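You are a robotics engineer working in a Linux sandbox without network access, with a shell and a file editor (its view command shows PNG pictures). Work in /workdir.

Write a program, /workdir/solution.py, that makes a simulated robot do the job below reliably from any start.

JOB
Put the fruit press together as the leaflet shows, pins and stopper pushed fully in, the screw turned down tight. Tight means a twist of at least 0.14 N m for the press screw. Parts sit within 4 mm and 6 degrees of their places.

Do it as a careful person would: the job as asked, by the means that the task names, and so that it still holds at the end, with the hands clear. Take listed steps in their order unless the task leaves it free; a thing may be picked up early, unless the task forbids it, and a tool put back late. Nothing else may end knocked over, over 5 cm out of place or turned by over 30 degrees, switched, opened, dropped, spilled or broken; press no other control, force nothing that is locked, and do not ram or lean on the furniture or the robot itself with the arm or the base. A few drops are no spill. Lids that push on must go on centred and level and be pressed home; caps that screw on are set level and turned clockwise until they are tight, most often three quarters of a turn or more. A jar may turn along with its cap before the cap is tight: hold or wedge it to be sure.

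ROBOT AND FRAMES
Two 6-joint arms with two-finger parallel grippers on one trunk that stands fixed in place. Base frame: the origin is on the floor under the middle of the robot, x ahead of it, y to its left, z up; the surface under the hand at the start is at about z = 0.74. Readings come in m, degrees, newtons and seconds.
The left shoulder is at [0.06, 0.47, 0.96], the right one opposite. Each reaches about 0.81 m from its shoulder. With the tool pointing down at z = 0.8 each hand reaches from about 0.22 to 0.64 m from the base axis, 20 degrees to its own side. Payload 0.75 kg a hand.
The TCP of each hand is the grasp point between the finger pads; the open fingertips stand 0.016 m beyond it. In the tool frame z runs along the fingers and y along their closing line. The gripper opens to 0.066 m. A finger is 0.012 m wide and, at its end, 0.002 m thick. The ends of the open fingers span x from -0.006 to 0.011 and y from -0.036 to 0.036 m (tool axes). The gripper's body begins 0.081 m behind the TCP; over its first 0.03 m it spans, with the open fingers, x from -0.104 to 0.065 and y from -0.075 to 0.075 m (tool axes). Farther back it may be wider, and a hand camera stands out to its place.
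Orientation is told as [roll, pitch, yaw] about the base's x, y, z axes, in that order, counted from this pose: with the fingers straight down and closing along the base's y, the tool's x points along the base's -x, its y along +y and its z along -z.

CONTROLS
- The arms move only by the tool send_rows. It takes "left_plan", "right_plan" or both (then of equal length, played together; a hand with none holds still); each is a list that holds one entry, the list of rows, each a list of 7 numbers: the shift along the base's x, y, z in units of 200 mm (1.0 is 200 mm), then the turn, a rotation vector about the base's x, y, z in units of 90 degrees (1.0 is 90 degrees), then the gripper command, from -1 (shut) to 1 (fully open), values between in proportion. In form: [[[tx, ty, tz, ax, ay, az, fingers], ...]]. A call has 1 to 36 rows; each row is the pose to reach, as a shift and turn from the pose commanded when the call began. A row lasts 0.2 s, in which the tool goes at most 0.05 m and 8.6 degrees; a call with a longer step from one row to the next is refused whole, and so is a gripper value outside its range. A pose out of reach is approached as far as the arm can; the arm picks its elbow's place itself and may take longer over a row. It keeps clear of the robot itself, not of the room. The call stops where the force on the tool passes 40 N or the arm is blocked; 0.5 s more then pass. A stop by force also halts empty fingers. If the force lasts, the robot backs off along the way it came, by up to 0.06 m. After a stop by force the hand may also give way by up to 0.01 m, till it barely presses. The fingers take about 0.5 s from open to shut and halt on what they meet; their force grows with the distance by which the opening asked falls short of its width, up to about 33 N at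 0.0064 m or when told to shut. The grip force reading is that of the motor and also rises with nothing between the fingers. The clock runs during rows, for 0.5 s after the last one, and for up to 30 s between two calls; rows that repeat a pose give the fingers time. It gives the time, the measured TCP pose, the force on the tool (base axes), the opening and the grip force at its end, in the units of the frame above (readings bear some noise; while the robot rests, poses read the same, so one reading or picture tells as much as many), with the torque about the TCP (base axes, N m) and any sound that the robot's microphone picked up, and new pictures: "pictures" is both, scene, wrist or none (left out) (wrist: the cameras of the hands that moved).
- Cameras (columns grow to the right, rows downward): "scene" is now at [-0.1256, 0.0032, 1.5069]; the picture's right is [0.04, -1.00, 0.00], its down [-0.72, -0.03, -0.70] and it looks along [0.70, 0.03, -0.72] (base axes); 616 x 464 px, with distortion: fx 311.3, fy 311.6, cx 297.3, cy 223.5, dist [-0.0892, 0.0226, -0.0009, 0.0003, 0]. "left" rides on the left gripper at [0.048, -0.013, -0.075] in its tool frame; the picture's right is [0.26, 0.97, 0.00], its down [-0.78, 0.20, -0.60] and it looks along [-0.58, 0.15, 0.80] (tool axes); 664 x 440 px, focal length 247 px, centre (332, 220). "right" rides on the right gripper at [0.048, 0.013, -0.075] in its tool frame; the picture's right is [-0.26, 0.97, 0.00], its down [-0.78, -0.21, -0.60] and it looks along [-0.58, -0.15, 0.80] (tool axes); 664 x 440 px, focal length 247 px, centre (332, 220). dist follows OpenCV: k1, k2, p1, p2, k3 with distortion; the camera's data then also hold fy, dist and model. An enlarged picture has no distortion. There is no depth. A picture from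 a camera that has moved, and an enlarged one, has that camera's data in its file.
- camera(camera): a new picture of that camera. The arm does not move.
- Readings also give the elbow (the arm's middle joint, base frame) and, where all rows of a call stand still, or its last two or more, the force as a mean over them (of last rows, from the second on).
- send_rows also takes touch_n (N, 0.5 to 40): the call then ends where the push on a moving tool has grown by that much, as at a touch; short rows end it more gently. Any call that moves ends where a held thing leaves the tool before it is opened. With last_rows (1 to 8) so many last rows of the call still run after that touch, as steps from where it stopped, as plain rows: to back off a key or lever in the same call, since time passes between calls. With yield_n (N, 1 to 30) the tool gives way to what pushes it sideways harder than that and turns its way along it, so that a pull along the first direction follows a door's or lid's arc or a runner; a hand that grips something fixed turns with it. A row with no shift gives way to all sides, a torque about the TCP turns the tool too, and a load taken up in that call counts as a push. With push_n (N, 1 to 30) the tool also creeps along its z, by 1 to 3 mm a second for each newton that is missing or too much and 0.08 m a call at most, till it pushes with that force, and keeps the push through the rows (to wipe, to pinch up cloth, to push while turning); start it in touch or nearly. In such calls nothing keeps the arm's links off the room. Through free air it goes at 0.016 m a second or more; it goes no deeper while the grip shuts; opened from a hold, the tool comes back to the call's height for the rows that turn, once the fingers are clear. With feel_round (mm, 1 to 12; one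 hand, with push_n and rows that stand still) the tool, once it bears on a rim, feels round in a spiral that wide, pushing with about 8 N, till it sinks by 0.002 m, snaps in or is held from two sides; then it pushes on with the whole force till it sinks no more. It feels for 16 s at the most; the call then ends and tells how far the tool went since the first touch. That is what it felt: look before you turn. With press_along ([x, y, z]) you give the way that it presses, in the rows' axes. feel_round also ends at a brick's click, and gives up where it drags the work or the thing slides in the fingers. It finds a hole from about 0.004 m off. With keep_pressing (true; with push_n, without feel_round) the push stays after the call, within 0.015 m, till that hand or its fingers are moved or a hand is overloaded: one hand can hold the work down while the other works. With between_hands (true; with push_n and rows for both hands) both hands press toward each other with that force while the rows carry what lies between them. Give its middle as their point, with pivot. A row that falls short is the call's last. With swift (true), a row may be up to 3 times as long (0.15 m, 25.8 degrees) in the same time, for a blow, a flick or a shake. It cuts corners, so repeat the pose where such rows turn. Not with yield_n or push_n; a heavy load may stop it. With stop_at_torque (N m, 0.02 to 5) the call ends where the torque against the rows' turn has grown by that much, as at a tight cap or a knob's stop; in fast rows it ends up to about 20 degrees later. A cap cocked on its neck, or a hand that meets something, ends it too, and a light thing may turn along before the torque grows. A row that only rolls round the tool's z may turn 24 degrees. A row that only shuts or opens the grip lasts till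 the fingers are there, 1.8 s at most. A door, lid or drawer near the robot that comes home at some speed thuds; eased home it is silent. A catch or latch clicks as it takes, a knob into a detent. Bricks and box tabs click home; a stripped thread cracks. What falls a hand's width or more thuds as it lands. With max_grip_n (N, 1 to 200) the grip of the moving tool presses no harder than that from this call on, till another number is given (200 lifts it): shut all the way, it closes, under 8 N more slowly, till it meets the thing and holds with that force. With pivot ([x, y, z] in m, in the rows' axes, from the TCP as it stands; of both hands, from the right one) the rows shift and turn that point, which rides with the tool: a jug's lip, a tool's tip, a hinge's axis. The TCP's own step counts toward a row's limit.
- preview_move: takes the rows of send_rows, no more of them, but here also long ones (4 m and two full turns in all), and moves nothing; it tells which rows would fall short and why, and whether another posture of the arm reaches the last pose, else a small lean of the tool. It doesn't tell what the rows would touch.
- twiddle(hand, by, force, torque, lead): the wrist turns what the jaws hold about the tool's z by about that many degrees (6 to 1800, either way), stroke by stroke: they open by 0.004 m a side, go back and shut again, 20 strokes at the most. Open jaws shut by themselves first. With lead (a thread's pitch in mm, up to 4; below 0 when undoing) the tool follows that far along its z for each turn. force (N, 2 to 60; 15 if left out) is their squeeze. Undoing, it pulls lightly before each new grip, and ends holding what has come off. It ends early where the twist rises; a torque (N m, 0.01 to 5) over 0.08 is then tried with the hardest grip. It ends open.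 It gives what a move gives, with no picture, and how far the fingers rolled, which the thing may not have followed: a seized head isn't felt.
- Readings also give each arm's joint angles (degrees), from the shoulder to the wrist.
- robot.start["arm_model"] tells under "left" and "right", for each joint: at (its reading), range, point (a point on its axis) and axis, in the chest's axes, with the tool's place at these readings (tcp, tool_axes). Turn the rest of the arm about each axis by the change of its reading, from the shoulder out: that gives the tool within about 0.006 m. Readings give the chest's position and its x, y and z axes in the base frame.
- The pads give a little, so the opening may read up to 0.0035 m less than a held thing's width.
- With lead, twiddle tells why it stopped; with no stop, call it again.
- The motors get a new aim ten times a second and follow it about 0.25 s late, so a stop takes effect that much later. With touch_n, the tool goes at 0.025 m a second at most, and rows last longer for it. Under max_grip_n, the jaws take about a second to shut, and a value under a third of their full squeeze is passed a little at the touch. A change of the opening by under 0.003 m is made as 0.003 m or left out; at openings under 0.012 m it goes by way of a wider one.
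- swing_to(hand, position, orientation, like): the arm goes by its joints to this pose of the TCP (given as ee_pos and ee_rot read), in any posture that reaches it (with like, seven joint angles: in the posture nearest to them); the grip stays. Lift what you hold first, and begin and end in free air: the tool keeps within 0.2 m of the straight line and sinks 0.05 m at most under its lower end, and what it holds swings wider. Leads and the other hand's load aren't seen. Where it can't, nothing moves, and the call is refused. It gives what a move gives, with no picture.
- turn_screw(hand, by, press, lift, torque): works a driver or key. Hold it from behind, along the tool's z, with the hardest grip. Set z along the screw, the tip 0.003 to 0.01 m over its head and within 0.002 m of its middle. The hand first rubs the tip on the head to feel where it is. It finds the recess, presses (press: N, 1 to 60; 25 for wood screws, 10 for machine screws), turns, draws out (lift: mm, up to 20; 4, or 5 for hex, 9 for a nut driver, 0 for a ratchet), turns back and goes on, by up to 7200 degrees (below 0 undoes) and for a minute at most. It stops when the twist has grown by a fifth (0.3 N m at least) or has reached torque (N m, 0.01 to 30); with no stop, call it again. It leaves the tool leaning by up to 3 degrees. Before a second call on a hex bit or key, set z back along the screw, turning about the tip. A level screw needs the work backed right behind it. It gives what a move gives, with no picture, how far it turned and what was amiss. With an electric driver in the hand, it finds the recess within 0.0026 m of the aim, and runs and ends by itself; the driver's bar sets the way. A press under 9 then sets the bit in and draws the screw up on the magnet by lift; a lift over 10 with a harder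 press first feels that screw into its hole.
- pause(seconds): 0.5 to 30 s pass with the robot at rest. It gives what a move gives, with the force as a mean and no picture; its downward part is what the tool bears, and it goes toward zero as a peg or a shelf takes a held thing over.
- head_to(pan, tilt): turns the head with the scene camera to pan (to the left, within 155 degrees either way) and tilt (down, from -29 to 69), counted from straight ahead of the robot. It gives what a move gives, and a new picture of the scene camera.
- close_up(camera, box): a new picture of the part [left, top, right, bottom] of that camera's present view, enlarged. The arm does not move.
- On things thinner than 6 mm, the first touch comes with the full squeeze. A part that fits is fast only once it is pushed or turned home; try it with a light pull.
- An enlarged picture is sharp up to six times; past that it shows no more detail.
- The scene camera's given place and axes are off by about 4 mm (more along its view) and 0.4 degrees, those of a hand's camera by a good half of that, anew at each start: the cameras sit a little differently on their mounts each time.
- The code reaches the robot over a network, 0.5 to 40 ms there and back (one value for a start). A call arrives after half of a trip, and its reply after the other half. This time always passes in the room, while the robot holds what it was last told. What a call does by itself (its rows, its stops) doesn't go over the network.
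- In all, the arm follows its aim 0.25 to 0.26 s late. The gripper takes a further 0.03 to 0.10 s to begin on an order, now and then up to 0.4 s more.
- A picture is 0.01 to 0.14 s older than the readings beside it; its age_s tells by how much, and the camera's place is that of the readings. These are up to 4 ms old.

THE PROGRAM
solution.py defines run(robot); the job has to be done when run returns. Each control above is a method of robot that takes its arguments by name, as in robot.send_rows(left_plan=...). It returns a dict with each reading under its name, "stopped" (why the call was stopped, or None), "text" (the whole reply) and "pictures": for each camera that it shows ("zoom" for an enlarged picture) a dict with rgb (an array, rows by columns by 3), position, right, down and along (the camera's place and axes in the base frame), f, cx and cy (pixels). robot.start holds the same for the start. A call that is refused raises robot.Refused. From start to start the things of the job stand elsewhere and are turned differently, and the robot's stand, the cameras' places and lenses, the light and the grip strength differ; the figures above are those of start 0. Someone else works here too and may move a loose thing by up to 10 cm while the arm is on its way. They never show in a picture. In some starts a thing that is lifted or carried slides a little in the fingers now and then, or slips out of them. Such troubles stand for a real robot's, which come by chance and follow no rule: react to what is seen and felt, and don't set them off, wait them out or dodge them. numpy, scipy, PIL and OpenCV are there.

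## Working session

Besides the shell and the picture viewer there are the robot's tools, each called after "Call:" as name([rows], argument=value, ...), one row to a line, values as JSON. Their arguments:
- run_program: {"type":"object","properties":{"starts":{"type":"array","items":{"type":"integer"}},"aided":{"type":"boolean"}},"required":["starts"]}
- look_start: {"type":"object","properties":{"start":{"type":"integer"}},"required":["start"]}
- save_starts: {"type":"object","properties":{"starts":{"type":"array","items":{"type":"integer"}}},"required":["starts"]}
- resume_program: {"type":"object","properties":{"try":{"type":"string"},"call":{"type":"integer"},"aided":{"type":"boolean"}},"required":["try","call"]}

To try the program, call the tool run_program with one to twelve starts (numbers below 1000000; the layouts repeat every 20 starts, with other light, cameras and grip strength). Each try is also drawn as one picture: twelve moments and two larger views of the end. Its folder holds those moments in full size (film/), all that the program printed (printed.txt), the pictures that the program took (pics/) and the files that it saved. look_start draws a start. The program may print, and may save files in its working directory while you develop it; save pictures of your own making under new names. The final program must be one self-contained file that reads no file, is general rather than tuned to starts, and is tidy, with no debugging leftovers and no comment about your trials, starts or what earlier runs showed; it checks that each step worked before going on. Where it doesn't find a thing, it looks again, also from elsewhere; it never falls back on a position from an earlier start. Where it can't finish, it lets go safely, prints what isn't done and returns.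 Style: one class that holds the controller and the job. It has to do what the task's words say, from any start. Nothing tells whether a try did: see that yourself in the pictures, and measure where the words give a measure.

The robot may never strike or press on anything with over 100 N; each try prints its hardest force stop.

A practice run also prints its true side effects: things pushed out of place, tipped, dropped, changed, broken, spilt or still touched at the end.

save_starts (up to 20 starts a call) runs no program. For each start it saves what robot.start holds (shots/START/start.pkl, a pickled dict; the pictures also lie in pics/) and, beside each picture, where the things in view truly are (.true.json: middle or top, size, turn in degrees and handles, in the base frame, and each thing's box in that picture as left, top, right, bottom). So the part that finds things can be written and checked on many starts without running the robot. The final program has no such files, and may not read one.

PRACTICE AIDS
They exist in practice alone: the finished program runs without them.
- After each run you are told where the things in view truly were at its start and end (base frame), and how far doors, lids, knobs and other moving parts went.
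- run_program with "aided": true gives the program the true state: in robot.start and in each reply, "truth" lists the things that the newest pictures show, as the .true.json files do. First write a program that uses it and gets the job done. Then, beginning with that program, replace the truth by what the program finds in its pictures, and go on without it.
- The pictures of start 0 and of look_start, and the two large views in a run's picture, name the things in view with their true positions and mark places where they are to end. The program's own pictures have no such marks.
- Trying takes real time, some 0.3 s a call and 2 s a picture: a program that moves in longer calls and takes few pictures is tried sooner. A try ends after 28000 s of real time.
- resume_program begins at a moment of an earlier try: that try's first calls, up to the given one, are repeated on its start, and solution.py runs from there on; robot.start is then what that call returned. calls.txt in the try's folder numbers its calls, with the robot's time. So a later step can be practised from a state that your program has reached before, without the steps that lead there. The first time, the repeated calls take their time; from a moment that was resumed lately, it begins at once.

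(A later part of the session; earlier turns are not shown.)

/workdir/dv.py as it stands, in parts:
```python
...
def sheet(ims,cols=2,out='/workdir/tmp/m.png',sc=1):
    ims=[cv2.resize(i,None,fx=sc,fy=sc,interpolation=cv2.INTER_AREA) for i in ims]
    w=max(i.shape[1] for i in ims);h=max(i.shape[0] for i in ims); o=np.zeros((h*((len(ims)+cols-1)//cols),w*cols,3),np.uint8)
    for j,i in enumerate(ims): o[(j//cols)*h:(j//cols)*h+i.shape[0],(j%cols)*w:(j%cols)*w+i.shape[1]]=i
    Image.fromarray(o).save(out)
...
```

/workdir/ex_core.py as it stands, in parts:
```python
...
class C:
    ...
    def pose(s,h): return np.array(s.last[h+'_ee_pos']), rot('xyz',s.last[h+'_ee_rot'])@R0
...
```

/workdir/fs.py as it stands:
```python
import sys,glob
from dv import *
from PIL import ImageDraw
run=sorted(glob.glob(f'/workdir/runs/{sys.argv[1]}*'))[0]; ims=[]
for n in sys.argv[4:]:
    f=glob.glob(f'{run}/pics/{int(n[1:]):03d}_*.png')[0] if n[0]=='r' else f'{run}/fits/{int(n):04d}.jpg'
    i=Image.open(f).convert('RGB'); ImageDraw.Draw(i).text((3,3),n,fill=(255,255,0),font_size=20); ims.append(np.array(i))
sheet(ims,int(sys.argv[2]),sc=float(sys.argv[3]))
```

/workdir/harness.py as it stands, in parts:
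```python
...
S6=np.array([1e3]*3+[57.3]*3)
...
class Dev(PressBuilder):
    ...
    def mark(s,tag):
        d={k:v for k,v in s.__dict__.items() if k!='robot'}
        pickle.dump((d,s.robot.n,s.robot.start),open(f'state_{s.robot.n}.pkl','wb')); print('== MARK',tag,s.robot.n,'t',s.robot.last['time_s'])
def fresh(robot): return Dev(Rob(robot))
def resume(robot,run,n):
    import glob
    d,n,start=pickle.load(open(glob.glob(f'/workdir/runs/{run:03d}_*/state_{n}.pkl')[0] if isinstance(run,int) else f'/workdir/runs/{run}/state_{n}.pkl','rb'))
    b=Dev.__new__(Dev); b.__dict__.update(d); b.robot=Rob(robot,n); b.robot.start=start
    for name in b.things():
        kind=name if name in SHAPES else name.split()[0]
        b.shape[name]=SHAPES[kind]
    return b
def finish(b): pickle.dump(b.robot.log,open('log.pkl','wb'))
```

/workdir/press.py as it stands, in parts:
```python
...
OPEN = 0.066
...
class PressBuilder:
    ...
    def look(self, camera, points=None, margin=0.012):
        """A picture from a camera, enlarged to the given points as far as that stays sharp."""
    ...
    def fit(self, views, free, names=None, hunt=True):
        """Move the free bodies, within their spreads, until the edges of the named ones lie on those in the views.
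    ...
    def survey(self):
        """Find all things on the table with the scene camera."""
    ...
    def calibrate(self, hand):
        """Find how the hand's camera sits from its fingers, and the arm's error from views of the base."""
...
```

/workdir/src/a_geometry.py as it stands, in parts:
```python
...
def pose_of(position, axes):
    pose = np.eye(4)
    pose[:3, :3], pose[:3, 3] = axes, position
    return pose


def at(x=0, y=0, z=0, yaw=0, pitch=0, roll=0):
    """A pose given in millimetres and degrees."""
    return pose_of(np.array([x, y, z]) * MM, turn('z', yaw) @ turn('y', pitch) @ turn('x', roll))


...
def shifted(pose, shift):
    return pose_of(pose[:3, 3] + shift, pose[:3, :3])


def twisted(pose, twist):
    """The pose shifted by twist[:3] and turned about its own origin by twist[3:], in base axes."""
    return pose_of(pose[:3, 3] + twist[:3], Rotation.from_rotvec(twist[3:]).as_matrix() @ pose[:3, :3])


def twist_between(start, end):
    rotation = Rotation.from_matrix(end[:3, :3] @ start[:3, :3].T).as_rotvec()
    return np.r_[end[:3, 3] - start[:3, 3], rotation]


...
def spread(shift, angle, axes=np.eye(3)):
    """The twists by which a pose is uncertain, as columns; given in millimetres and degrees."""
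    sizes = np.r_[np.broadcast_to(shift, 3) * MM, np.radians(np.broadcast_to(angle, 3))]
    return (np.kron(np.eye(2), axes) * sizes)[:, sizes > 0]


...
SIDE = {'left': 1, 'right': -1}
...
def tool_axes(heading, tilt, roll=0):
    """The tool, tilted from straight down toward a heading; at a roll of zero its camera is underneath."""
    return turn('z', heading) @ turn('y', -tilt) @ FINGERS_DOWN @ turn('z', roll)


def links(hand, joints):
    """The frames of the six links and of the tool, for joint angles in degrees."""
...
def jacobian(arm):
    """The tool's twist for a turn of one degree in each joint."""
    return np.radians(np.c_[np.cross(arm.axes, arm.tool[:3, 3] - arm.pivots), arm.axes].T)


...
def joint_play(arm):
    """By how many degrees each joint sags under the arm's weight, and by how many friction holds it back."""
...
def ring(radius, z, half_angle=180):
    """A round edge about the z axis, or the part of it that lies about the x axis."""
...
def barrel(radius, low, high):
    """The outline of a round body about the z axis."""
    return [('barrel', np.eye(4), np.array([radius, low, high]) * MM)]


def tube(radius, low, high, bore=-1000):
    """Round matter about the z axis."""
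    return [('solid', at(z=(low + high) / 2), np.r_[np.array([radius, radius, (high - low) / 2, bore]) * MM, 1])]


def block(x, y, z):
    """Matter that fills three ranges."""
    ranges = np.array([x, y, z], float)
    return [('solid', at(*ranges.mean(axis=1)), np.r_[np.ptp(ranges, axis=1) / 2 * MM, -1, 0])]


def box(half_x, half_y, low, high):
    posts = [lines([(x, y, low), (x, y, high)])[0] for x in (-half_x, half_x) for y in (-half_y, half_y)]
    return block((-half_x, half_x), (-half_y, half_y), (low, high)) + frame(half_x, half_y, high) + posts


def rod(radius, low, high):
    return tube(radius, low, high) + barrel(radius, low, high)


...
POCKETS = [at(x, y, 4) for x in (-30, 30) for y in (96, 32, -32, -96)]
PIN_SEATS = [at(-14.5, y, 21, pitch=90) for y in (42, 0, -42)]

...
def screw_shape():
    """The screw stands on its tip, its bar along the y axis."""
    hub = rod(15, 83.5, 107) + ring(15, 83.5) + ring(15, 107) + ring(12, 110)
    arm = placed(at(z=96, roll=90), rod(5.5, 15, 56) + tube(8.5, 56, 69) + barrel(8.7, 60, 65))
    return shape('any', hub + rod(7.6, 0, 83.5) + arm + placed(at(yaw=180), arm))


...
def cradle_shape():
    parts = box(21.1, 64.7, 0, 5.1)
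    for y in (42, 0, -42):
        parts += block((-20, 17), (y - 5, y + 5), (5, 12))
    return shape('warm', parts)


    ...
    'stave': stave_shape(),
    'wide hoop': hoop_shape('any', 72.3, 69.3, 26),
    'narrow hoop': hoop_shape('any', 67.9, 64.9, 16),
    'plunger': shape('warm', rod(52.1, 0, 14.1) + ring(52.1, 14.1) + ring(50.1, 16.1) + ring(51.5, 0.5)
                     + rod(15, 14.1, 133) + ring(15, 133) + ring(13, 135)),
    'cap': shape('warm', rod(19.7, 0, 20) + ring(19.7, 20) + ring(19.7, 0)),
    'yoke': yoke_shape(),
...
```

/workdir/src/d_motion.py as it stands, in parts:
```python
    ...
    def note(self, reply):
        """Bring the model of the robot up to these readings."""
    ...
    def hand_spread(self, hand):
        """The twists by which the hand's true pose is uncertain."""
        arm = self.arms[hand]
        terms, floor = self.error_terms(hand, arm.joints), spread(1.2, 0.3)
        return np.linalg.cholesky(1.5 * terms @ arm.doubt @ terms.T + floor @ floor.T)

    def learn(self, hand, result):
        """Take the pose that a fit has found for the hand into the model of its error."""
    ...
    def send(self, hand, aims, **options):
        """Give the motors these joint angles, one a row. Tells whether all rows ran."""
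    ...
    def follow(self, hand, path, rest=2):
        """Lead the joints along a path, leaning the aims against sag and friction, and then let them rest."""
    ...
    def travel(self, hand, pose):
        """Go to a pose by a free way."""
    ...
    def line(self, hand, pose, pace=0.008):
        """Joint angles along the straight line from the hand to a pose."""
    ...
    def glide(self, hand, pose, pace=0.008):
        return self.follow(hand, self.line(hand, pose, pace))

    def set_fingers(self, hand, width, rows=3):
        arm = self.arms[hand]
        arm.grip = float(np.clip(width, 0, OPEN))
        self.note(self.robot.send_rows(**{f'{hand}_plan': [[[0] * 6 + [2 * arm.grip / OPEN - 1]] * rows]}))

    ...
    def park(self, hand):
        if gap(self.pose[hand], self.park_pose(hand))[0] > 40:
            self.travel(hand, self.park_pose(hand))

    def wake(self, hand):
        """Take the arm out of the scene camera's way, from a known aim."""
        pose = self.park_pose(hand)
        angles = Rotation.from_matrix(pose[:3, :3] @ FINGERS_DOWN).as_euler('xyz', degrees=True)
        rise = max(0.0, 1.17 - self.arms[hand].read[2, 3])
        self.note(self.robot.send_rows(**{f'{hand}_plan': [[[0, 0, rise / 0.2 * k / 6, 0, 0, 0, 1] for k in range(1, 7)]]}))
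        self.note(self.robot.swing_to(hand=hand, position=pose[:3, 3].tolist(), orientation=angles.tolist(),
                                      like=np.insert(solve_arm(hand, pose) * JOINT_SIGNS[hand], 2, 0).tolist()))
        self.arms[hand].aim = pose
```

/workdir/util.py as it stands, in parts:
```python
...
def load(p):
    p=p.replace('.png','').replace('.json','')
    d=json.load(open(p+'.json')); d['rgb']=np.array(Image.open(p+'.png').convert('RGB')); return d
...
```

View /workdir/tmp/m.png

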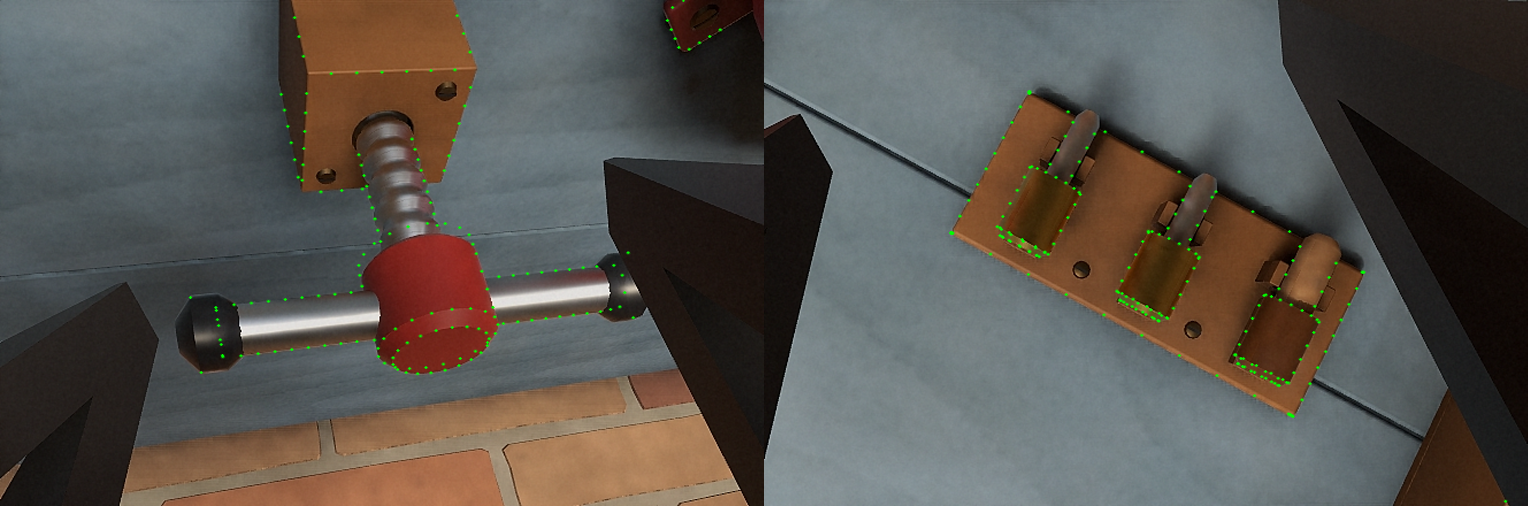

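```bash
cd /workdir; python - <<'E'
s=open('src/a_geometry.py').read()
s=s.replace("rod(15, 83.5, 107) + ring(15, 83.5)","rod(15, 86, 107) + ring(15, 86)").replace("at(z=96, roll=90), rod(5.5, 15, 56) + tube(8.5, 56, 69) + barrel(8.7, 60, 65))","at(z=98, roll=90), rod(5.9, 15, 50) + tube(8.3, 50, 63) + barrel(8.6, 54.5, 57.5))").replace("rod(7.6, 0, 83.5)","rod(7.6, 0, 86)")
s=s.replace("at(-14.5, y, 21","at(-20.6, y, 21").replace("box(21.1, 64.7, 0, 5.1)","box(27.2, 64.6, 0, 5.2)").replace("block((-20, 17), (y - 5, y + 5), (5, 12))","block((-25, 12), (y - 5, y + 5), (5, 12))")
s=s.replace("ring(51.5, 0.5)","ring(52.1, 1)").replace("rod(52.1, 0, 14.1)","rod(52.1, 1, 14.1)").replace("72.3, 69.3, 26","72.3, 69.6, 26").replace("rod(19.7, 0, 20) + ring(19.7, 20) + ring(19.7, 0)","rod(19.6, 0, 20) + ring(19.6, 20) + ring(19.6, 0)")
open('src/a_geometry.py','w').write(s)
s=open('src/d_motion.py').read()
s=s.replace("1.17 - self","1.13 - self")
open('src/d_motion.py','w').write(s)
s=open('src/e_survey.py').read()
import re
s='\n'.join(l for l in s.split('\n') if 'print(' not in l)
open('src/e_survey.py','w').write(s)
E
sh build.sh
cat > solution.py <<'E'
import sys; sys.path.insert(0,'/workdir')
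from harness import *
def run(robot):
    b=fresh(robot); t=time.time()
    for h in SIDE: b.wake(h)
    b.survey()
    for h in SIDE: b.calibrate(h); b.park(h)
    b.mark('surveyed')
    h='left'; a=b.arms[h]; rng=np.random.default_rng(0)
    P=pose_of(b.pose['base'][:3,3]+[-.02,.03,.15],tool_axes(-40,50)); b.travel(h,P); out=[]
    def see():
        r=b.fit([b.look(h)],{h:b.hand_spread(h)},['base']); b.learn(h,r)
    see()
    for i in range(24):
        T=twisted(P,np.r_[rng.normal(0,.002,3),rng.normal(0,.005,3)]); path=b.line(h,T); q0=a.joints; rest=(1,2,4)[i%3]
        b.follow(h,path,rest); q1=a.joints; e1=twist_between(T,b.pose[h])*S6
        b.note(b.robot.pause(seconds=1)); q2=a.joints; p2=b.pose[h]; see(); e2=twist_between(T,b.pose[h])*S6; dv=twist_between(p2,b.pose[h])*S6
        b.note(b.robot.pause(seconds=3)); q3=a.joints
        out.append((rest,q0,path[-1],q1,q2,q3,e1,e2,dv))
    # stiffness
    b.set_fingers(h,0); st=[]
    def rec(tag,q): st.append((tag,q.copy(),a.joints.copy(),b.robot.last['left_ft_force'],b.robot.last['left_ft_torque'],b.pose[h].copy()))
    for R,off in((tool_axes(-40,50),[-.02,.03,.05]),(tool_axes(-80,45),[-.02,.03,.05])):
        Q=pose_of(b.pose['base'][:3,3]+off,R); b.travel(h,shifted(Q,[0,0,.03])); see(); b.glide(h,Q); q=a.joints.copy(); sag,fr=joint_play(links(h,q))
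        K=np.radians([43,265,227,10.4,37,10.4]); J=np.degrees(jacobian(links(h,q)))
        for F in (0,3,6,9,12,15,9,3,0):
            c=q-sag+J[:3].T@[0,0,-F]/K; ok=b.send(h,[c]*4); rec(F,c)
            if not ok: break
            if F==12: p=b.pose[h]; r=b.fit([b.look(h)],{h:spread(4,2)},['base']); print('flex',twist_between(p,b.pose[h])*S6,r.overall)
        b.glide(h,shifted(Q,[0,0,.06]))
    pickle.dump((out,st),open('prec.pkl','wb')); finish(b)
E
```

```text
(no output)
```

Call:
run_program(starts=[0], aided=true)

```text
start 0: the program ran to its end; ended at 279 s after 168 calls; force stops 0; side effects: none; picture: runs/008_start0/film.png
truly, at the start (base frame, m): basket stave middle [0.6, 0.441, 0.801], turned -90.0 degrees; basket stave middle [0.6, 0.377, 0.801], turned -90.0 degrees; basket stave middle [0.6, 0.313, 0.801], turned -90.0 degrees; basket stave middle [0.6, 0.249, 0.801], turned -90.0 degrees; basket stave middle [0.66, 0.441, 0.801], turned -90.0 degrees; basket stave middle [0.66, 0.377, 0.801], turned -90.0 degrees; basket stave middle [0.66, 0.313, 0.801], turned -90.0 degrees; basket stave middle [0.66, 0.249, 0.801], turned -90.0 degrees; wide black hoop middle [0.382, 0.277, 0.753], turned -82.0 degrees; narrow bright hoop middle [0.384, 0.468, 0.748], turned -107.0 degrees; press plunger middle [0.36, -0.065, 0.807], turned -67.0 degrees; thrust cap middle [0.468, -0.287, 0.75], turned -117.0 degrees; press yoke middle [0.565, -0.385, 0.856], turned 0.0 degrees; yoke pin middle [0.601, -0.213, 0.761], turned -90.0 degrees; yoke pin middle [0.601, -0.255, 0.761], turned -90.0 degrees; spout stopper middle [0.601, -0.297, 0.761], turned -90.0 degrees
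truly, at the end (base frame, m): basket stave middle [0.6, 0.441, 0.801], turned -90.0 degrees; basket stave middle [0.6, 0.377, 0.801], turned -90.0 degrees; basket stave middle [0.6, 0.313, 0.801], turned -90.0 degrees; basket stave middle [0.6, 0.249, 0.801], turned -90.0 degrees; basket stave middle [0.66, 0.441, 0.801], turned -90.0 degrees; basket stave middle [0.66, 0.377, 0.801], turned -90.0 degrees; basket stave middle [0.66, 0.313, 0.801], turned -90.0 degrees; basket stave middle [0.66, 0.249, 0.801], turned -90.0 degrees; wide black hoop middle [0.382, 0.277, 0.753], turned -82.0 degrees; narrow bright hoop middle [0.384, 0.468, 0.748], turned -107.0 degrees; press plunger middle [0.36, -0.065, 0.807], turned -67.0 degrees; thrust cap middle [0.468, -0.287, 0.75], turned -117.0 degrees; press yoke middle [0.565, -0.385, 0.856], turned 0.0 degrees; yoke pin middle [0.601, -0.213, 0.761], turned -90.0 degrees; yoke pin middle [0.601, -0.255, 0.761], turned -90.0 degrees; spout stopper middle [0.601, -0.297, 0.761], turned -90.0 degrees
== MARK surveyed 41 t 72.2
flex [-1.38  0.22 -1.1   0.08 -0.04  0.23] 0.884209332783153
flex [-0.53  0.11 -0.01  0.19 -0.13  0.35] 0.808567799957936
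```

```bash
cd /workdir; cat > t4.py <<'E'
from dv import *
out,st=pickle.load(open(sorted(glob.glob('runs/*/prec.pkl'))[-1],'rb'))
for rest,q0,qt,q1,q2,q3,e1,e2,dv in sorted(out,key=lambda o:o[0]): print(rest,'want',qt-q0,'miss',q1-qt,'creep',(q3-q1)[:3],'e',e2[:3].round(1),'vis',dv[:3].round(1))
for F,c,q,f,t,p in st:
    a=links('left',q); J=np.degrees(jacobian(a)); print(F,q-c-joint_play(a)[0],(J.T@np.r_[f,t]),f,(1000*p[:3,3]).round(1))
E
python t4.py
```

```text
1 want [-0.1  -0.07 -0.18  1.8   0.22 -1.76] miss [ 0.1  -0.17  0.14 -1.02  0.04  1.18] creep [ 0.03  0.01 -0.15] e [0.1 0.5 1.2] vis [-0.1 -0.2 -0.2]
1 want [ 0.39  0.27 -1.21  4.74  1.69 -4.25] miss [ 0.08 -0.08  0.02 -0.96 -0.05  0.98] creep [-0.02 -0.05 -0.03] e [0.2 0.3 1. ] vis [ 0.  0. -0.]
1 want [-0.12 -0.07  0.03  3.74 -0.09 -3.81] miss [-0.1  -0.04  0.18 -0.18 -0.29 -0.1 ] creep [ 0.02 -0.07  0.01] e [-1.  -0.5  0.4] vis [-0.4  0.1  0.1]
1 want [-0.57 -0.59  1.08  2.51 -0.3  -2.18] miss [-0.19  0.14 -0.15  0.19 -0.01 -0.17] creep [ 0.02 -0.06  0.15] e [-0.5 -1.9 -0.6] vis [ 0.2 -0.  -0.2]
1 want [-0.62 -0.1  -0.35  3.58  0.32 -3.54] miss [ 0.09  0.05 -0.16 -2.11 -0.25  2.36] creep [ 0.01 -0.05  0.17] e [ 0.7 -0.6  1.3] vis [-0.2  0.1 -0.1]
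1 want [ 0.51  0.45  0.03 -5.02 -0.22  4.84] miss [-0.01 -0.17  0.26 -1.11 -0.26  1.14] creep [-0.02 -0.03 -0.06] e [-0.9 -0.6  1.1] vis [-0.3 -0.4 -0.1]
1 want [-0.08 -0.24  1.14  0.46 -0.1   0.  ] miss [ 0.01 -0.03  0.08 -0.53 -0.17  0.71] creep [-0.   -0.04 -0.09] e [ 0.3 -0.3  0.5] vis [ 0.3 -0.1 -0. ]
1 want [-0.53 -0.32  0.83  4.53 -0.71 -4.68] miss [ 0.03  0.18  0.1  -1.76 -0.49  1.89] creep [-0.01 -0.09  0.08] e [ 0.3 -0.5 -1. ] vis [ 0.2 -0.   0.2]
2 want [ 0.38  0.49  0.15 -3.45 -0.61  3.43] miss [ 0.13  0.25 -0.08 -0.76 -0.07  0.79] creep [-0.01 -0.05 -0.02] e [ 1.   0.6 -1.7] vis [-0.1 -0.1 -0.1]
2 want [-0.06  0.54 -0.23 -1.73 -0.52  1.23] miss [-0.02  0.05 -0.02 -0.76 -0.03  0.64] creep [ 0.04 -0.01 -0.11] e [-0.2 -0.8 -0.1] vis [-0.2 -0.2 -0.1]
2 want [ 0.73  0.69 -1.19 -4.52  1.07  4.37] miss [ 0.01  0.04 -0.22  0.68  0.13 -0.76] creep [-0.14 -0.04  0.26] e [ 0.7 -0.9  0.6] vis [-0.1 -0.3 -0.2]
2 want [ 0.08  0.19 -1.2  -0.12  1.27 -0.42] miss [-0.04  0.13 -0.24  0.33 -0.11 -0.49] creep [ 0.   -0.06  0.19] e [ 0.6 -1.   0.6] vis [-0.3 -0.1  0.1]
2 want [ 0.43 -0.4   1.31 -3.05 -0.16  3.53] miss [ 0.04 -0.03  0.21  0.26 -0.45 -0.24] creep [-0.02 -0.06  0.02] e [0.7 0.7 0.3] vis [ 0.2 -0.1  0. ]
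2 want [-0.21  0.95 -1.17  1.48  0.46 -1.7 ] miss [ 0.01 -0.02 -0.33 -0.85  0.32  0.86] creep [ 0.04 -0.    0.12] e [ 0.5 -0.6  1.5] vis [ 0.2  0.1 -0.1]
2 want [ 0.12  0.68 -2.2   2.38  2.03 -2.61] miss [-0.08 -0.08  0.09  0.75  0.01 -0.75] creep [ 0.01 -0.06 -0.02] e [-0.7 -0.1  0.7] vis [-0.2  0.2  0.3]
2 want [ 0.35  0.15 -1.4   3.12  2.41 -2.99] miss [-0.02 -0.13  0.18  0.89 -0.   -1.03] creep [-0.04 -0.03 -0.22] e [-0.2  0.4  0.4] vis [-0.1 -0.1 -0.2]
4 want [-0.84 -0.8   1.41  2.91 -0.61 -3.17] miss [-0.04  0.05 -0.14 -0.74 -0.4   1.04] creep [ 0.08 -0.06  0.12] e [ 0.6 -1.6  1.5] vis [ 0.  -0.2 -0.1]
4 want [-0.36 -0.56  0.61  3.2   0.35 -3.12] miss [-0.08 -0.07  0.    0.14 -0.16  0.01] creep [ 0.02 -0.04 -0.07] e [-0.2 -0.6  0.8] vis [ 0.1 -0.1 -0.3]
4 want [ 0.43 -0.09  0.36 -4.72 -0.29  5.24] miss [-0.09  0.05 -0.03  1.13 -0.13 -1.04] creep [-0.04 -0.07  0.03] e [-0.  -0.6  0.3] vis [-0.1  0.   0.1]
4 want [ 0.8   0.18  0.33 -3.73 -0.45  3.97] miss [ 0.08  0.1  -0.03  0.23 -0.01 -0.33] creep [-0.02 -0.05 -0.06] e [ 0.9  0.7 -0.7] vis [ 0.2 -0.  -0.1]
4 want [-0.89 -0.07 -0.22  9.21  0.57 -9.86] miss [ 0.07 -0.17  0.06 -1.9  -0.25  1.94] creep [-0.01 -0.03 -0.02] e [0.3 0.  1.9] vis [-0.1 -0.2 -0.2]
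4 want [-0.23 -0.45  0.28  1.99 -0.22 -1.76] miss [ 0.01 -0.17  0.12  0.12 -0.22 -0.3 ] creep [ 0.01 -0.04  0.  ] e [0.1 0.2 1.9] vis [-0.3  0.1  0.1]
4 want [ 0.61  0.11  1.02 -7.14 -1.49  7.69] miss [-0.05  0.03  0.15 -0.41 -0.28  0.27] creep [-0.   -0.09  0.02] e [-0.5 -0.5 -0.9] vis [-0.3 -0.2 -0.4]
4 want [-0.26 -0.67  1.63 -1.51 -1.28  1.65] miss [-0.15 -0.07  0.2  -0.06 -0.39 -0.11] creep [ 0.07 -0.03 -0.08] e [-0.7 -1.3  0.7] vis [-0.  -0.2  0. ]
0 [ 0.01 -0.02  0.05 -2.39  0.01  2.01] [ 0.19  1.73  0.47 -0.01  0.01 -0.02] [2.0, -0.9, -3.5] [563.   83.2 794.6]
3 [ 0.   -0.47 -0.21 -1.43  0.29  1.07] [-0.55  0.47 -0.39 -0.04  0.44 -0.04] [1.7, -2.1, -1.7] [562.9  83.3 794.6]
6 [ 0.01 -0.89 -0.49 -1.16  0.68  0.96] [-1.38 -0.93 -1.71 -0.05  0.84 -0.03] [2.5, -4.6, -0.1] [562.9  83.4 794.6]
9 [-0.14 -1.35 -0.86 -1.92  0.49  1.7 ] [-0.44 -3.38 -3.08 -0.13  1.04 -0.09] [3.0, -3.0, 3.7] [562.9  83.4 794.8]
12 [-0.14 -1.8  -1.08 -1.72  0.82  1.4 ] [-1.7  -3.35 -4.07 -0.04  1.34  0.  ] [5.3, -7.6, 2.6] [562.8  83.6 794.8]
15 [-0.17 -2.26 -1.33 -1.05  1.05  0.88] [-2.06 -4.37 -5.02 -0.13  1.89 -0.07] [6.0, -8.5, 3.6] [562.6  83.8 794.8]
9 [-0.17 -1.49 -0.67  1.75  0.31 -1.63] [-0.72 -2.65 -2.65 -0.13  0.68 -0.1 ] [2.8, -3.9, 2.8] [562.   84.  794.7]
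3 [-0.08 -0.67 -0.06  1.38 -0.09 -1.32] [-0.19 -0.22 -0.13  0.06 -0.15  0.06] [-0.1, -0.6, 0.5] [562.2  83.9 795.1]
0 [-0.08 -0.26  0.2   1.41 -0.4  -1.39] [ 0.61 -0.15  0.31  0.05 -0.21  0.05] [-0.7, 1.9, 0.7] [562.2  83.7 795.3]
0 [-0.02 -0.02 -0.11  0.44  0.1  -0.47] [-0.7   1.6   2.27  0.38  0.98 -0.04] [-6.6, 3.4, -0.9] [562.7  82.6 801.3]
3 [-0.09 -0.4  -0.42 -0.55  0.01  0.21] [ 0.93 -2.38 -3.01 -0.5  -1.32 -0.  ] [8.0, -4.2, 1.8] [562.7  82.9 800.3]
6 [-0.27 -0.94 -0.64 -0.78 -0.12  0.88] [-0.26 -3.68 -3.9  -0.62 -1.15  0.22] [8.1, -6.1, 3.7] [561.6  83.6 799.3]
9 [-0.45 -1.43 -0.9  -1.03 -0.2   1.07] [-0.06 -5.72 -6.95 -1.14 -2.52  0.29] [16.3, -11.8, 4.6] [560.6  84.2 798.1]
12 [-0.6  -1.91 -1.15 -1.34 -0.26  1.76] [-1.91 -6.44 -6.06 -1.03 -1.59  0.41] [9.1, -10.2, 7.2] [559.8  85.1 796.7]
15 [-0.83 -2.63 -0.96 -1.82 -0.82  2.21] [ -1.68  -9.83 -10.31  -1.76  -3.13   0.44] [19.6, -17.3, 10.0] [558.6  85.9 795.9]
9 [-0.42 -1.8  -0.31 -0.78 -0.02  1.14] [-0.38 -6.46 -5.34 -0.93 -1.36  0.17] [7.2, -6.1, 8.3] [558.6  85.8 798.2]
3 [ 0.04 -0.98  0.36 -0.13 -0.04  0.5 ] [-0.26 -0.61  0.16  0.11  0.48  0.1 ] [-1.9, 1.3, 1.7] [561.7  85.9 801.4]
0 [ 0.03 -0.58  0.61 -0.31 -0.15  0.4 ] [ 0.06 -0.28 -1.1  -0.16 -0.51  0.07] [4.3, -2.8, -0.6] [562.6  82.9 804.5]
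```

```bash
cd /workdir; cat > solution.py <<'E'
import sys; sys.path.insert(0,'/workdir')
from harness import *
def run(robot):
    b=resume(robot,8,41)
    h='left'; a=b.arms[h]; rng=np.random.default_rng(0)
    def see():
        r=b.fit([b.look(h)],{h:b.hand_spread(h)},['base']); b.learn(h,r)
    sock=(b.pose['base']@at(0,98,66))[:3,3]
    P=pose_of(sock,tool_axes(0,25)); b.travel(h,shifted(P,[-.02,0,.07])); see(); out=[]
    q=a.joints.copy(); print(q); sag,fr=joint_play(links(h,q))
    for i in range(60):
        q0=a.joints.copy(); u=rng.uniform(.3,1.9,6)*np.where(abs(q0-q)>.25,np.sign(q-q0),rng.choice([-1,1],6))
        b.send(h,[q0-sag+u*fr]*2+[q0-sag+np.sign(u)*np.maximum(abs(u)-1,0)*fr]); q1=a.joints.copy(); b.note(b.robot.pause(seconds=.5))
        out.append((u,fr,q1-q0,a.joints-q0))
    b.glide(h,shifted(P,[-.01,0,.03])); see(); b.glide(h,P); b.set_fingers(h,0); print(a.width); st=[]
    q=a.joints.copy(); sag,fr=joint_play(links(h,q))
    for j,amp in enumerate((3,3,2,3,3,4)):
        for u in(0,.33,.66,1,.5,0,-.33,-.66,-1,-.5,0):
            c=q-sag+np.eye(6)[j]*amp*u; ok=b.send(h,[c]*3); st.append((j,c,a.joints.copy(),b.robot.last['left_ft_force'],b.robot.last['left_ft_torque']))
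            if not ok: break
    b.set_fingers(h,OPEN); b.glide(h,shifted(P,[-.01,0,.05]))
    pickle.dump((out,st),open('prec.pkl','wb')); finish(b)
E
cat > t4.py <<'E'
from dv import *
out,st=pickle.load(open(sorted(glob.glob('runs/*/prec.pkl'))[-1],'rb'))
U,FR,D1,D2=map(np.array,zip(*out))
im=np.full((600,1500,3),255,np.uint8)
for j in range(6):
    ox,oy=250+500*(j%3),150+300*(j//3); sx=240/(2*FR[0,j])
    cv2.line(im,(ox-240,oy),(ox+240,oy),(0,0,0)); cv2.line(im,(ox,oy-140),(ox,oy+140),(0,0,0)); cv2.putText(im,f'j{j} fr {FR[0,j]:.2f}',(ox-200,oy-110),0,.6,(0,0,0))
    for s in(1,-1): cv2.line(im,(ox+s*120,oy),(ox+s*240,oy-s*120),(0,200,0))
    for u,d in zip(U[:,j]*FR[0,j],D2[:,j]): cv2.circle(im,(int(ox+u*sx),int(oy-d*sx)),3,(255,0,0),-1)
sheet([im],1)
for j in range(6):
    X=[];Y=[]
    for jj,c,q,f,t in st:
        if jj==j: a=links('left',q); J=np.degrees(jacobian(a)); X.append((q-c-joint_play(a)[0])[j]); Y.append((J.T@np.r_[f,t])[j])
    print(j,np.array(X),np.array(Y),np.polyfit(np.radians(X),Y,1))
E
```

```text
(no output)
```

Call:
resume_program(try="008_start0", call=41)

```text
start 0: the program ran to its end; ended at 291 s after 194 calls; force stops 0; side effects: none; picture: runs/009_start0/film.png
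truly, at the start (base frame, m): basket stave middle [0.6, 0.441, 0.801], turned -90.0 degrees; basket stave middle [0.6, 0.377, 0.801], turned -90.0 degrees; basket stave middle [0.6, 0.313, 0.801], turned -90.0 degrees; basket stave middle [0.6, 0.249, 0.801], turned -90.0 degrees; basket stave middle [0.66, 0.441, 0.801], turned -90.0 degrees; basket stave middle [0.66, 0.377, 0.801], turned -90.0 degrees; basket stave middle [0.66, 0.313, 0.801], turned -90.0 degrees; basket stave middle [0.66, 0.249, 0.801], turned -90.0 degrees; wide black hoop middle [0.382, 0.277, 0.753], turned -82.0 degrees; narrow bright hoop middle [0.384, 0.468, 0.748], turned -107.0 degrees; press plunger middle [0.36, -0.065, 0.807], turned -67.0 degrees; thrust cap middle [0.468, -0.287, 0.75], turned -117.0 degrees; press yoke middle [0.565, -0.385, 0.856], turned 0.0 degrees; yoke pin middle [0.601, -0.213, 0.761], turned -90.0 degrees; yoke pin middle [0.601, -0.255, 0.761], turned -90.0 degrees; spout stopper middle [0.601, -0.297, 0.761], turned -90.0 degrees
truly, at the end (base frame, m): basket stave middle [0.6, 0.441, 0.801], turned -90.0 degrees; basket stave middle [0.6, 0.377, 0.801], turned -90.0 degrees; basket stave middle [0.6, 0.313, 0.801], turned -90.0 degrees; basket stave middle [0.6, 0.249, 0.801], turned -90.0 degrees; basket stave middle [0.66, 0.441, 0.801], turned -90.0 degrees; basket stave middle [0.66, 0.377, 0.801], turned -90.0 degrees; basket stave middle [0.66, 0.313, 0.801], turned -90.0 degrees; basket stave middle [0.66, 0.249, 0.801], turned -90.0 degrees; wide black hoop middle [0.382, 0.277, 0.753], turned -82.0 degrees; narrow bright hoop middle [0.384, 0.468, 0.748], turned -107.0 degrees; press plunger middle [0.36, -0.065, 0.807], turned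 -67.0 degrees; thrust cap middle [0.468, -0.287, 0.75], turned -117.0 degrees; press yoke middle [0.565, -0.385, 0.856], turned 0.0 degrees; yoke pin middle [0.601, -0.213, 0.761], turned -90.0 degrees; yoke pin middle [0.601, -0.255, 0.761], turned -90.0 degrees; spout stopper middle [0.601, -0.297, 0.761], turned -90.0 degrees
[-38.09  41.94  65.27  20.29  54.49 -45.48]
0.03
```

```bash
cd /workdir; python t4.py; ls runs
```

```text
0 [ 0.   -0.97 -1.85 -2.81 -1.31  0.11  0.94  1.93  2.88  1.37 -0.06] [ 0.17 -3.94 -5.54 -7.91 -3.38  0.27  3.41  5.52  8.08  4.61  1.22] [167.68   0.16]
1 [ 0.03 -0.94 -1.93 -2.88 -1.36  0.03  1.    1.97  2.91  1.4  -0.09] [ 2.57 -1.66 -7.81 -6.74 -5.08 -0.34  2.73  2.21  7.67  4.82  1.22] [150.73  -0.07]
2 [ 0.18 -0.38 -1.02 -0.84  0.16  0.53  0.95  1.09  1.61  0.65 -0.26] [ 1.82 -0.9  -5.85 -7.14 -2.    3.17  5.06  6.46  7.42 -1.3  -3.39] [314.19  -1.03]
3 [-0.02 -0.5  -1.38 -1.51  0.03  0.24  0.64  1.44  1.42 -0.1  -0.64] [-0.11 -0.47 -0.84 -0.92 -0.24  0.47  0.8   1.09  1.24  0.49 -0.1 ] [41.34  0.15]
4 [-0.03 -0.95 -1.73 -2.55 -1.09  0.17  1.    1.43  2.22  0.74 -0.42] [-0.26 -0.99 -2.66 -3.9  -2.25 -1.17 -0.3   0.91  2.26  1.51  0.56] [68.06 -0.44]
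5 [ 0.32 -0.8  -2.11 -3.47 -1.47  0.53  1.85  2.82  4.09  2.09  0.11] [ 0.24 -0.11 -0.49 -0.76 -0.35  0.18  0.49  0.7   1.1   0.68  0.18] [14.24  0.08]
002_start0
003_start0
004_start0
005_start1
005_start2
005_start3
006_start0
007_start0
008_start0
009_start0
```

View /workdir/tmp/m.png

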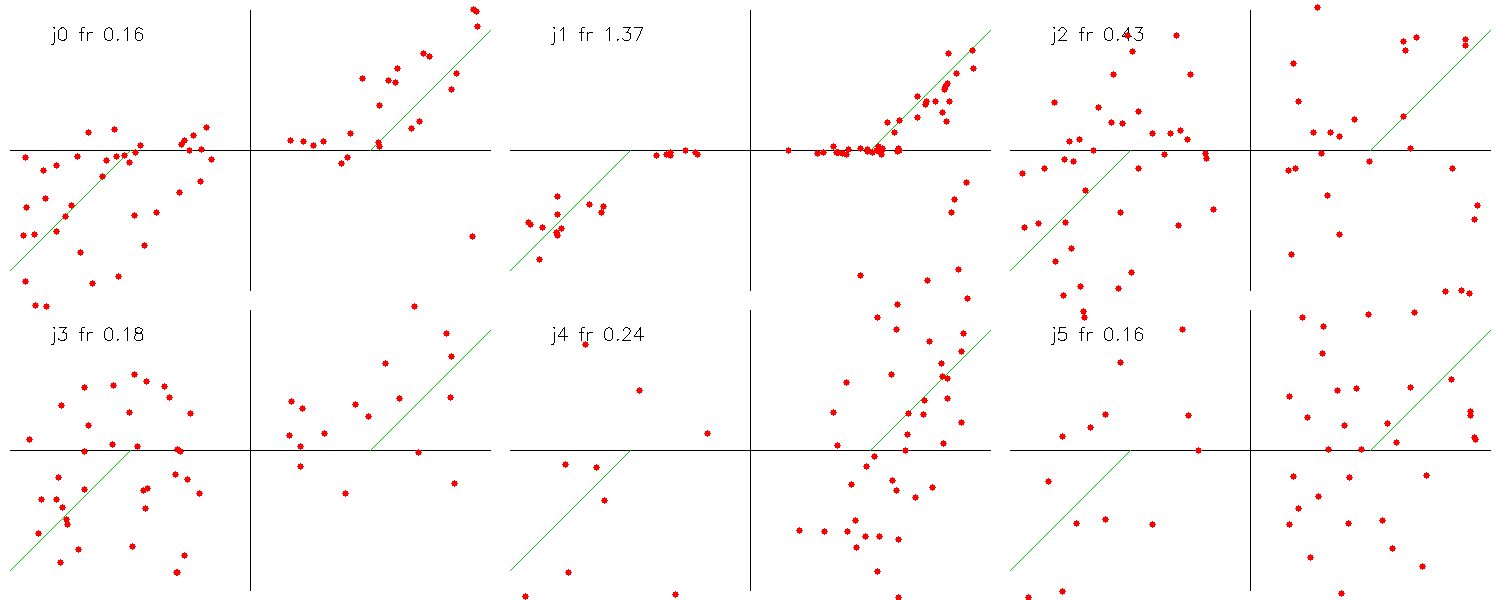

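```bash
cd /workdir; cat > t5.py <<'E'
from dv import *
out,st=pickle.load(open(sorted(glob.glob('runs/*/prec.pkl'))[-1],'rb'))
U,FR,D1,D2=map(np.array,zip(*out))
E=D2-np.sign(U)*np.maximum(abs(U)-1,0)*FR
print(np.corrcoef(E.T)); print(E.std(0),E.mean(0))
A=np.c_[U*FR,np.ones(len(U))]
for j in range(6):
    x=np.linalg.lstsq(A,E[:,j],rcond=None)[0]; print(j,x,np.std(E[:,j]-A@x))
J=jacobian(links('left',np.array([-38.09,41.94,65.27,20.29,54.49,-45.48])))
print((E@J.T).std(0)*[1e3,1e3,1e3,57,57,57]); print((D2-D1).std(0))
for i in range(14): print((U*FR)[i],D2[i])
E
python t5.py; sed -n '50,56p' runs/009*/calls.txt
```

```text
[[ 1.   -0.08  0.16 -0.39 -0.15  0.45]
 [-0.08  1.   -0.38  0.02  0.14 -0.09]
 [ 0.16 -0.38  1.    0.22 -0.76 -0.25]
 [-0.39  0.02  0.22  1.   -0.11 -0.79]
 [-0.15  0.14 -0.76 -0.11  1.    0.16]
 [ 0.45 -0.09 -0.25 -0.79  0.16  1.  ]]
[0.06 0.16 0.24 0.13 0.22 0.17] [ 0.01 -0.08  0.05  0.02 -0.05 -0.02]
0 [ 0.06  0.    0.02 -0.01  0.05 -0.03  0.01] 0.05424245772454664
1 [-0.07 -0.03  0.02  0.2  -0.09 -0.02 -0.03] 0.14411865949939356
2 [ 0.05 -0.    0.05 -0.27 -0.09  0.01  0.06] 0.23178626003210748
3 [ 0.01 -0.02 -0.03  0.07  0.01 -0.09  0.03] 0.12517122306374004
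4 [ 0.05  0.02  0.05  0.2   0.28 -0.02 -0.09] 0.20101847658118785
5 [-0.12  0.01  0.05 -0.02  0.13  0.15 -0.05] 0.15603920595462625
[0.54 0.67 1.65 0.13 0.14 0.11]
[0.01 0.01 0.07 0.05 0.11 0.04]
[0.21 1.   0.16 0.06 0.38 0.28] [ 0.21 -0.03  0.31  0.02  0.15  0.21]
[ 0.29 -2.19 -0.13  0.3  -0.08  0.23] [ 0.22 -0.53 -0.21  0.08  0.03 -0.03]
[-0.12  1.33  0.15 -0.09 -0.33  0.21] [-0.08  0.01 -0.37  0.05  0.21  0.08]
[-0.3   1.91  0.58  0.25 -0.22 -0.08] [-0.17  0.61  0.   -0.    0.12  0.05]
[ 0.17  2.35  0.77 -0.16 -0.29 -0.13] [ 0.06  0.87  0.39 -0.09 -0.1  -0.1 ]
[-0.28 -0.91  0.56  0.08 -0.39 -0.25] [-0.03 -0.03  0.78  0.06 -0.94 -0.19]
[ 0.13 -0.74 -0.44 -0.28  0.16 -0.06] [ 0.02 -0.    0.41  0.07 -0.42 -0.23]
[ 0.2  -1.06 -0.59  0.11  0.43  0.14] [ 0.11 -0.07 -0.6   0.03  0.54  0.08]
[-0.16 -2.5  -0.47 -0.18  0.31  0.3 ] [-0.02 -0.85 -0.5  -0.14 -0.    0.33]
[-0.18  1.57 -0.67 -0.17  0.35  0.23] [-0.17  0.32 -0.52  0.11  0.34 -0.24]
[-0.29 -2.52  0.14  0.3  -0.45  0.29] [-0.21 -0.83 -0.07  0.14 -0.29  0.21]
[-0.26  1.46  0.29 -0.28  0.43  0.12] [-0.02 -0.02  0.06 -0.17  0.23  0.08]
[-0.06  2.01  0.55  0.06  0.35  0.05] [0.03 0.56 0.12 0.07 0.1  0.07]
[-0.06  2.25  0.17 -0.15 -0.24 -0.3 ] [ 0.    0.76  0.17 -0.06 -0.38 -0.2 ]
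50 85.3 s send_rows
51 86.4 s pause
52 87.5 s send_rows
53 88.5 s pause
54 89.6 s send_rows
55 90.6 s pause
56 91.8 s send_rows
```

```bash
cd /workdir; cat > solution.py <<'E'
import sys; sys.path.insert(0,'/workdir')
from harness import *
def run(robot):
    b=resume(robot,8,41)
    h='left'; a=b.arms[h]; rng=np.random.default_rng(0)
    sock=(b.pose['base']@at(0,98,66))[:3,3]
    P=pose_of(sock,tool_axes(0,25)); b.travel(h,shifted(P,[-.02,0,.07])); out=[]
    q=a.joints.copy(); sag,fr=joint_play(links(h,q)); c=q-sag
    def go(aims,swift):
        rows=[[*(twist_between(a.aim,links(h,x).tool)/np.repeat([.2,np.pi/2],3)).tolist(),1] for x in aims]
        b.note(b.robot.send_rows(left_plan=[rows],swift=swift)); a.aim=links(h,aims[-1]).tool
    def rec(t): out.append((t,a.joints-q))
    E=np.eye(6)
    for swift in(True,False):
        for i in range(5): go([c]*3,swift); rec('hold')
        for j,u in((1,.9),(1,-.9),(1,.9),(1,-.9),(2,.8),(2,-.8),(2,.8),(2,-.8),(0,.4),(0,-.4),(0,.4),(0,-.4)):
            go([c+E[j]*u]*3,swift); rec(f'{swift} {j} {u}')
            b.note(b.robot.pause(seconds=1)); rec('   pause')
    pickle.dump(out,open('prec.pkl','wb')); finish(b)
E
```

```text
(no output)
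```

Call:
resume_program(try="008_start0", call=41)

```text
start 0: the program ran to its end; ended at 152 s after 59 calls; force stops 0; side effects: none; picture: runs/010_start0/film.png
truly, at the start (base frame, m): basket stave middle [0.6, 0.441, 0.801], turned -90.0 degrees; basket stave middle [0.6, 0.377, 0.801], turned -90.0 degrees; basket stave middle [0.6, 0.313, 0.801], turned -90.0 degrees; basket stave middle [0.6, 0.249, 0.801], turned -90.0 degrees; basket stave middle [0.66, 0.441, 0.801], turned -90.0 degrees; basket stave middle [0.66, 0.377, 0.801], turned -90.0 degrees; basket stave middle [0.66, 0.313, 0.801], turned -90.0 degrees; basket stave middle [0.66, 0.249, 0.801], turned -90.0 degrees; wide black hoop middle [0.382, 0.277, 0.753], turned -82.0 degrees; narrow bright hoop middle [0.384, 0.468, 0.748], turned -107.0 degrees; press plunger middle [0.36, -0.065, 0.807], turned -67.0 degrees; thrust cap middle [0.468, -0.287, 0.75], turned -117.0 degrees; press yoke middle [0.565, -0.385, 0.856], turned 0.0 degrees; yoke pin middle [0.601, -0.213, 0.761], turned -90.0 degrees; yoke pin middle [0.601, -0.255, 0.761], turned -90.0 degrees; spout stopper middle [0.601, -0.297, 0.761], turned -90.0 degrees
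truly, at the end (base frame, m): basket stave middle [0.6, 0.441, 0.801], turned -90.0 degrees; basket stave middle [0.6, 0.377, 0.801], turned -90.0 degrees; basket stave middle [0.6, 0.313, 0.801], turned -90.0 degrees; basket stave middle [0.6, 0.249, 0.801], turned -90.0 degrees; basket stave middle [0.66, 0.441, 0.801], turned -90.0 degrees; basket stave middle [0.66, 0.377, 0.801], turned -90.0 degrees; basket stave middle [0.66, 0.313, 0.801], turned -90.0 degrees; basket stave middle [0.66, 0.249, 0.801], turned -90.0 degrees; wide black hoop middle [0.382, 0.277, 0.753], turned -82.0 degrees; narrow bright hoop middle [0.384, 0.468, 0.748], turned -107.0 degrees; press plunger middle [0.36, -0.065, 0.807], turned -67.0 degrees; thrust cap middle [0.468, -0.287, 0.75], turned -117.0 degrees; press yoke middle [0.565, -0.385, 0.856], turned 0.0 degrees; yoke pin middle [0.601, -0.213, 0.761], turned -90.0 degrees; yoke pin middle [0.601, -0.255, 0.761], turned -90.0 degrees; spout stopper middle [0.601, -0.297, 0.761], turned -90.0 degrees
```

```bash
cd /workdir; python -c "
from dv import *
out=pickle.load(open(sorted(glob.glob('runs/*/prec.pkl'))[-1],'rb'))
for t,d in out: print(t.ljust(14),d,end='\n' if t[0] in ' h' else '')"
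```

```text
hold           [ 0.   -0.01  0.01 -0.01  0.    0.02]
hold           [ 0.03 -0.03  0.01 -0.11 -0.05  0.09]
hold           [ 0.05 -0.04  0.01 -0.11 -0.04  0.11]
hold           [ 0.04 -0.05  0.   -0.11 -0.03  0.12]
hold           [ 0.05 -0.06  0.01 -0.11 -0.03  0.12]
True 1 0.9     [ 0.04 -0.08  0.05  0.   -0.08 -0.04]   pause       [ 0.05 -0.07  0.06  0.   -0.09 -0.04]
True 1 -0.9    [ 0.05 -0.08  0.05 -0.    0.07 -0.03]   pause       [ 0.04 -0.12  0.06 -0.01  0.1  -0.03]
True 1 0.9     [ 0.05 -0.12 -0.23 -0.03  0.09  0.42]   pause       [ 0.05 -0.09 -0.28 -0.02  0.12  0.34]
True 1 -0.9    [-0.   -0.11 -0.5  -0.02  0.15  0.08]   pause       [ 0.02 -0.12 -0.62 -0.04  0.25  0.14]
True 2 0.8     [-0.09 -0.14  0.27  0.26  0.1  -0.36]   pause       [-0.11 -0.13  0.31  0.26  0.15 -0.3 ]
True 2 -0.8    [-0.11 -0.16 -0.84  0.08  0.1  -0.15]   pause       [-0.1  -0.14 -0.93  0.07  0.16 -0.11]
True 2 0.8     [-0.1  -0.16  0.28  0.2   0.06 -0.16]   pause       [-0.09 -0.13  0.26  0.21  0.16 -0.15]
True 2 -0.8    [-0.02 -0.12 -0.76 -0.04  0.13  0.07]   pause       [-0.03 -0.11 -0.85  0.01  0.14  0.05]
True 0 0.4     [ 0.37 -0.15 -0.62 -0.    0.17  0.18]   pause       [ 0.36 -0.16 -0.6   0.03  0.16  0.14]
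True 0 -0.4    [-0.32 -0.15 -0.4  -0.1   0.14  0.1 ]   pause       [-0.32 -0.15 -0.41 -0.1   0.16  0.1 ]
True 0 0.4     [ 0.23 -0.17 -0.4  -0.11  0.13  0.15]   pause       [ 0.25 -0.18 -0.35 -0.1   0.08  0.15]
True 0 -0.4    [-0.35 -0.15 -0.36  0.03  0.06 -0.09]   pause       [-0.35 -0.15 -0.35  0.01  0.03 -0.01]
hold           [-0.1  -0.17 -0.32 -0.02 -0.02  0.13]
hold           [-0.1  -0.19 -0.27 -0.01 -0.05  0.12]
hold           [-0.08 -0.18 -0.28 -0.08 -0.01  0.17]
hold           [-0.09 -0.16 -0.29 -0.01  0.05  0.13]
hold           [-0.08 -0.16 -0.28 -0.01  0.04  0.14]
False 1 0.9    [-0.06 -0.22 -0.06  0.12 -0.15  0.03]   pause       [-0.08 -0.19 -0.01  0.2  -0.16 -0.05]
False 1 -0.9   [-0.06 -0.22 -0.07  0.02  0.21  0.1 ]   pause       [-0.1  -0.19 -0.22  0.09  0.28 -0.01]
False 1 0.9    [-0.08 -0.21 -0.21  0.04  0.1  -0.07]   pause       [-0.1  -0.16 -0.27  0.11  0.17 -0.12]
False 1 -0.9   [-0.1  -0.18 -0.17  0.08  0.03 -0.13]   pause       [-0.11 -0.21 -0.16  0.07  0.06 -0.13]
False 2 0.8    [-0.11 -0.26  0.81  0.31 -0.03 -0.42]   pause       [-0.12 -0.28  0.88  0.31 -0.1  -0.35]
False 2 -0.8   [-0.12 -0.25 -0.53  0.27 -0.01 -0.42]   pause       [-0.13 -0.26 -0.58  0.32 -0.01 -0.44]
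False 2 0.8    [-0.06 -0.28  0.68 -0.12 -0.13  0.28]   pause       [-0.05 -0.31  0.73 -0.11 -0.16  0.28]
False 2 -0.8   [-0.05 -0.28 -0.55 -0.12 -0.14  0.33]   pause       [-0.04 -0.26 -0.67 -0.12 -0.05  0.28]
False 0 0.4    [ 0.21 -0.3  -0.48 -0.04  0.06  0.06]   pause       [ 0.21 -0.29 -0.5   0.03  0.12  0.03]
False 0 -0.4   [-0.25 -0.29 -0.48 -0.11  0.1   0.05]   pause       [-0.25 -0.29 -0.46 -0.18  0.11  0.16]
False 0 0.4    [ 0.22 -0.3   0.   -0.04 -0.14  0.03]   pause       [ 0.23 -0.3   0.04 -0.04 -0.16  0.04]
False 0 -0.4   [-0.32 -0.28  0.02 -0.02 -0.14 -0.03]   pause       [-0.34 -0.29  0.03 -0.02 -0.14 -0.05]
```

```bash
cd /workdir; python - <<'E'
s=open('solution.py').read()
a=s.index("    for swift in"); b=s.index("    pickle.dump")
s=s[:a]+'''    def series(tag,step,n,rows):
        nonlocal c
        r=[]
        for i in range(n):
            c0=c; c=c+step; go([c0+step*min(1,(k+1)/rows[0]) for k in range(rows[0]+rows[1])],False); r.append(a.joints-c-sag)
        out.append((tag,np.array(r)))
    d=np.array([1,0,1,0,0,0.])
    series('pre',d*.8,1,(2,1))
    series('tiny',d*.02,14,(1,1)); series('small',d*.08,14,(1,1)); series('mid',d*.4,12,(1,1))
    series('mid back',-d*.4,12,(1,1)); series('mid back 8 rows',-d*.4,12,(8,1)); series('hold 8',d*.4,12,(1,8)); series('big',-d*1.5,4,(2,1)); series('big',d*1.5,6,(2,1))
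'''+s[b:]
open('solution.py','w').write(s)
E
```

```text
(no output)
```

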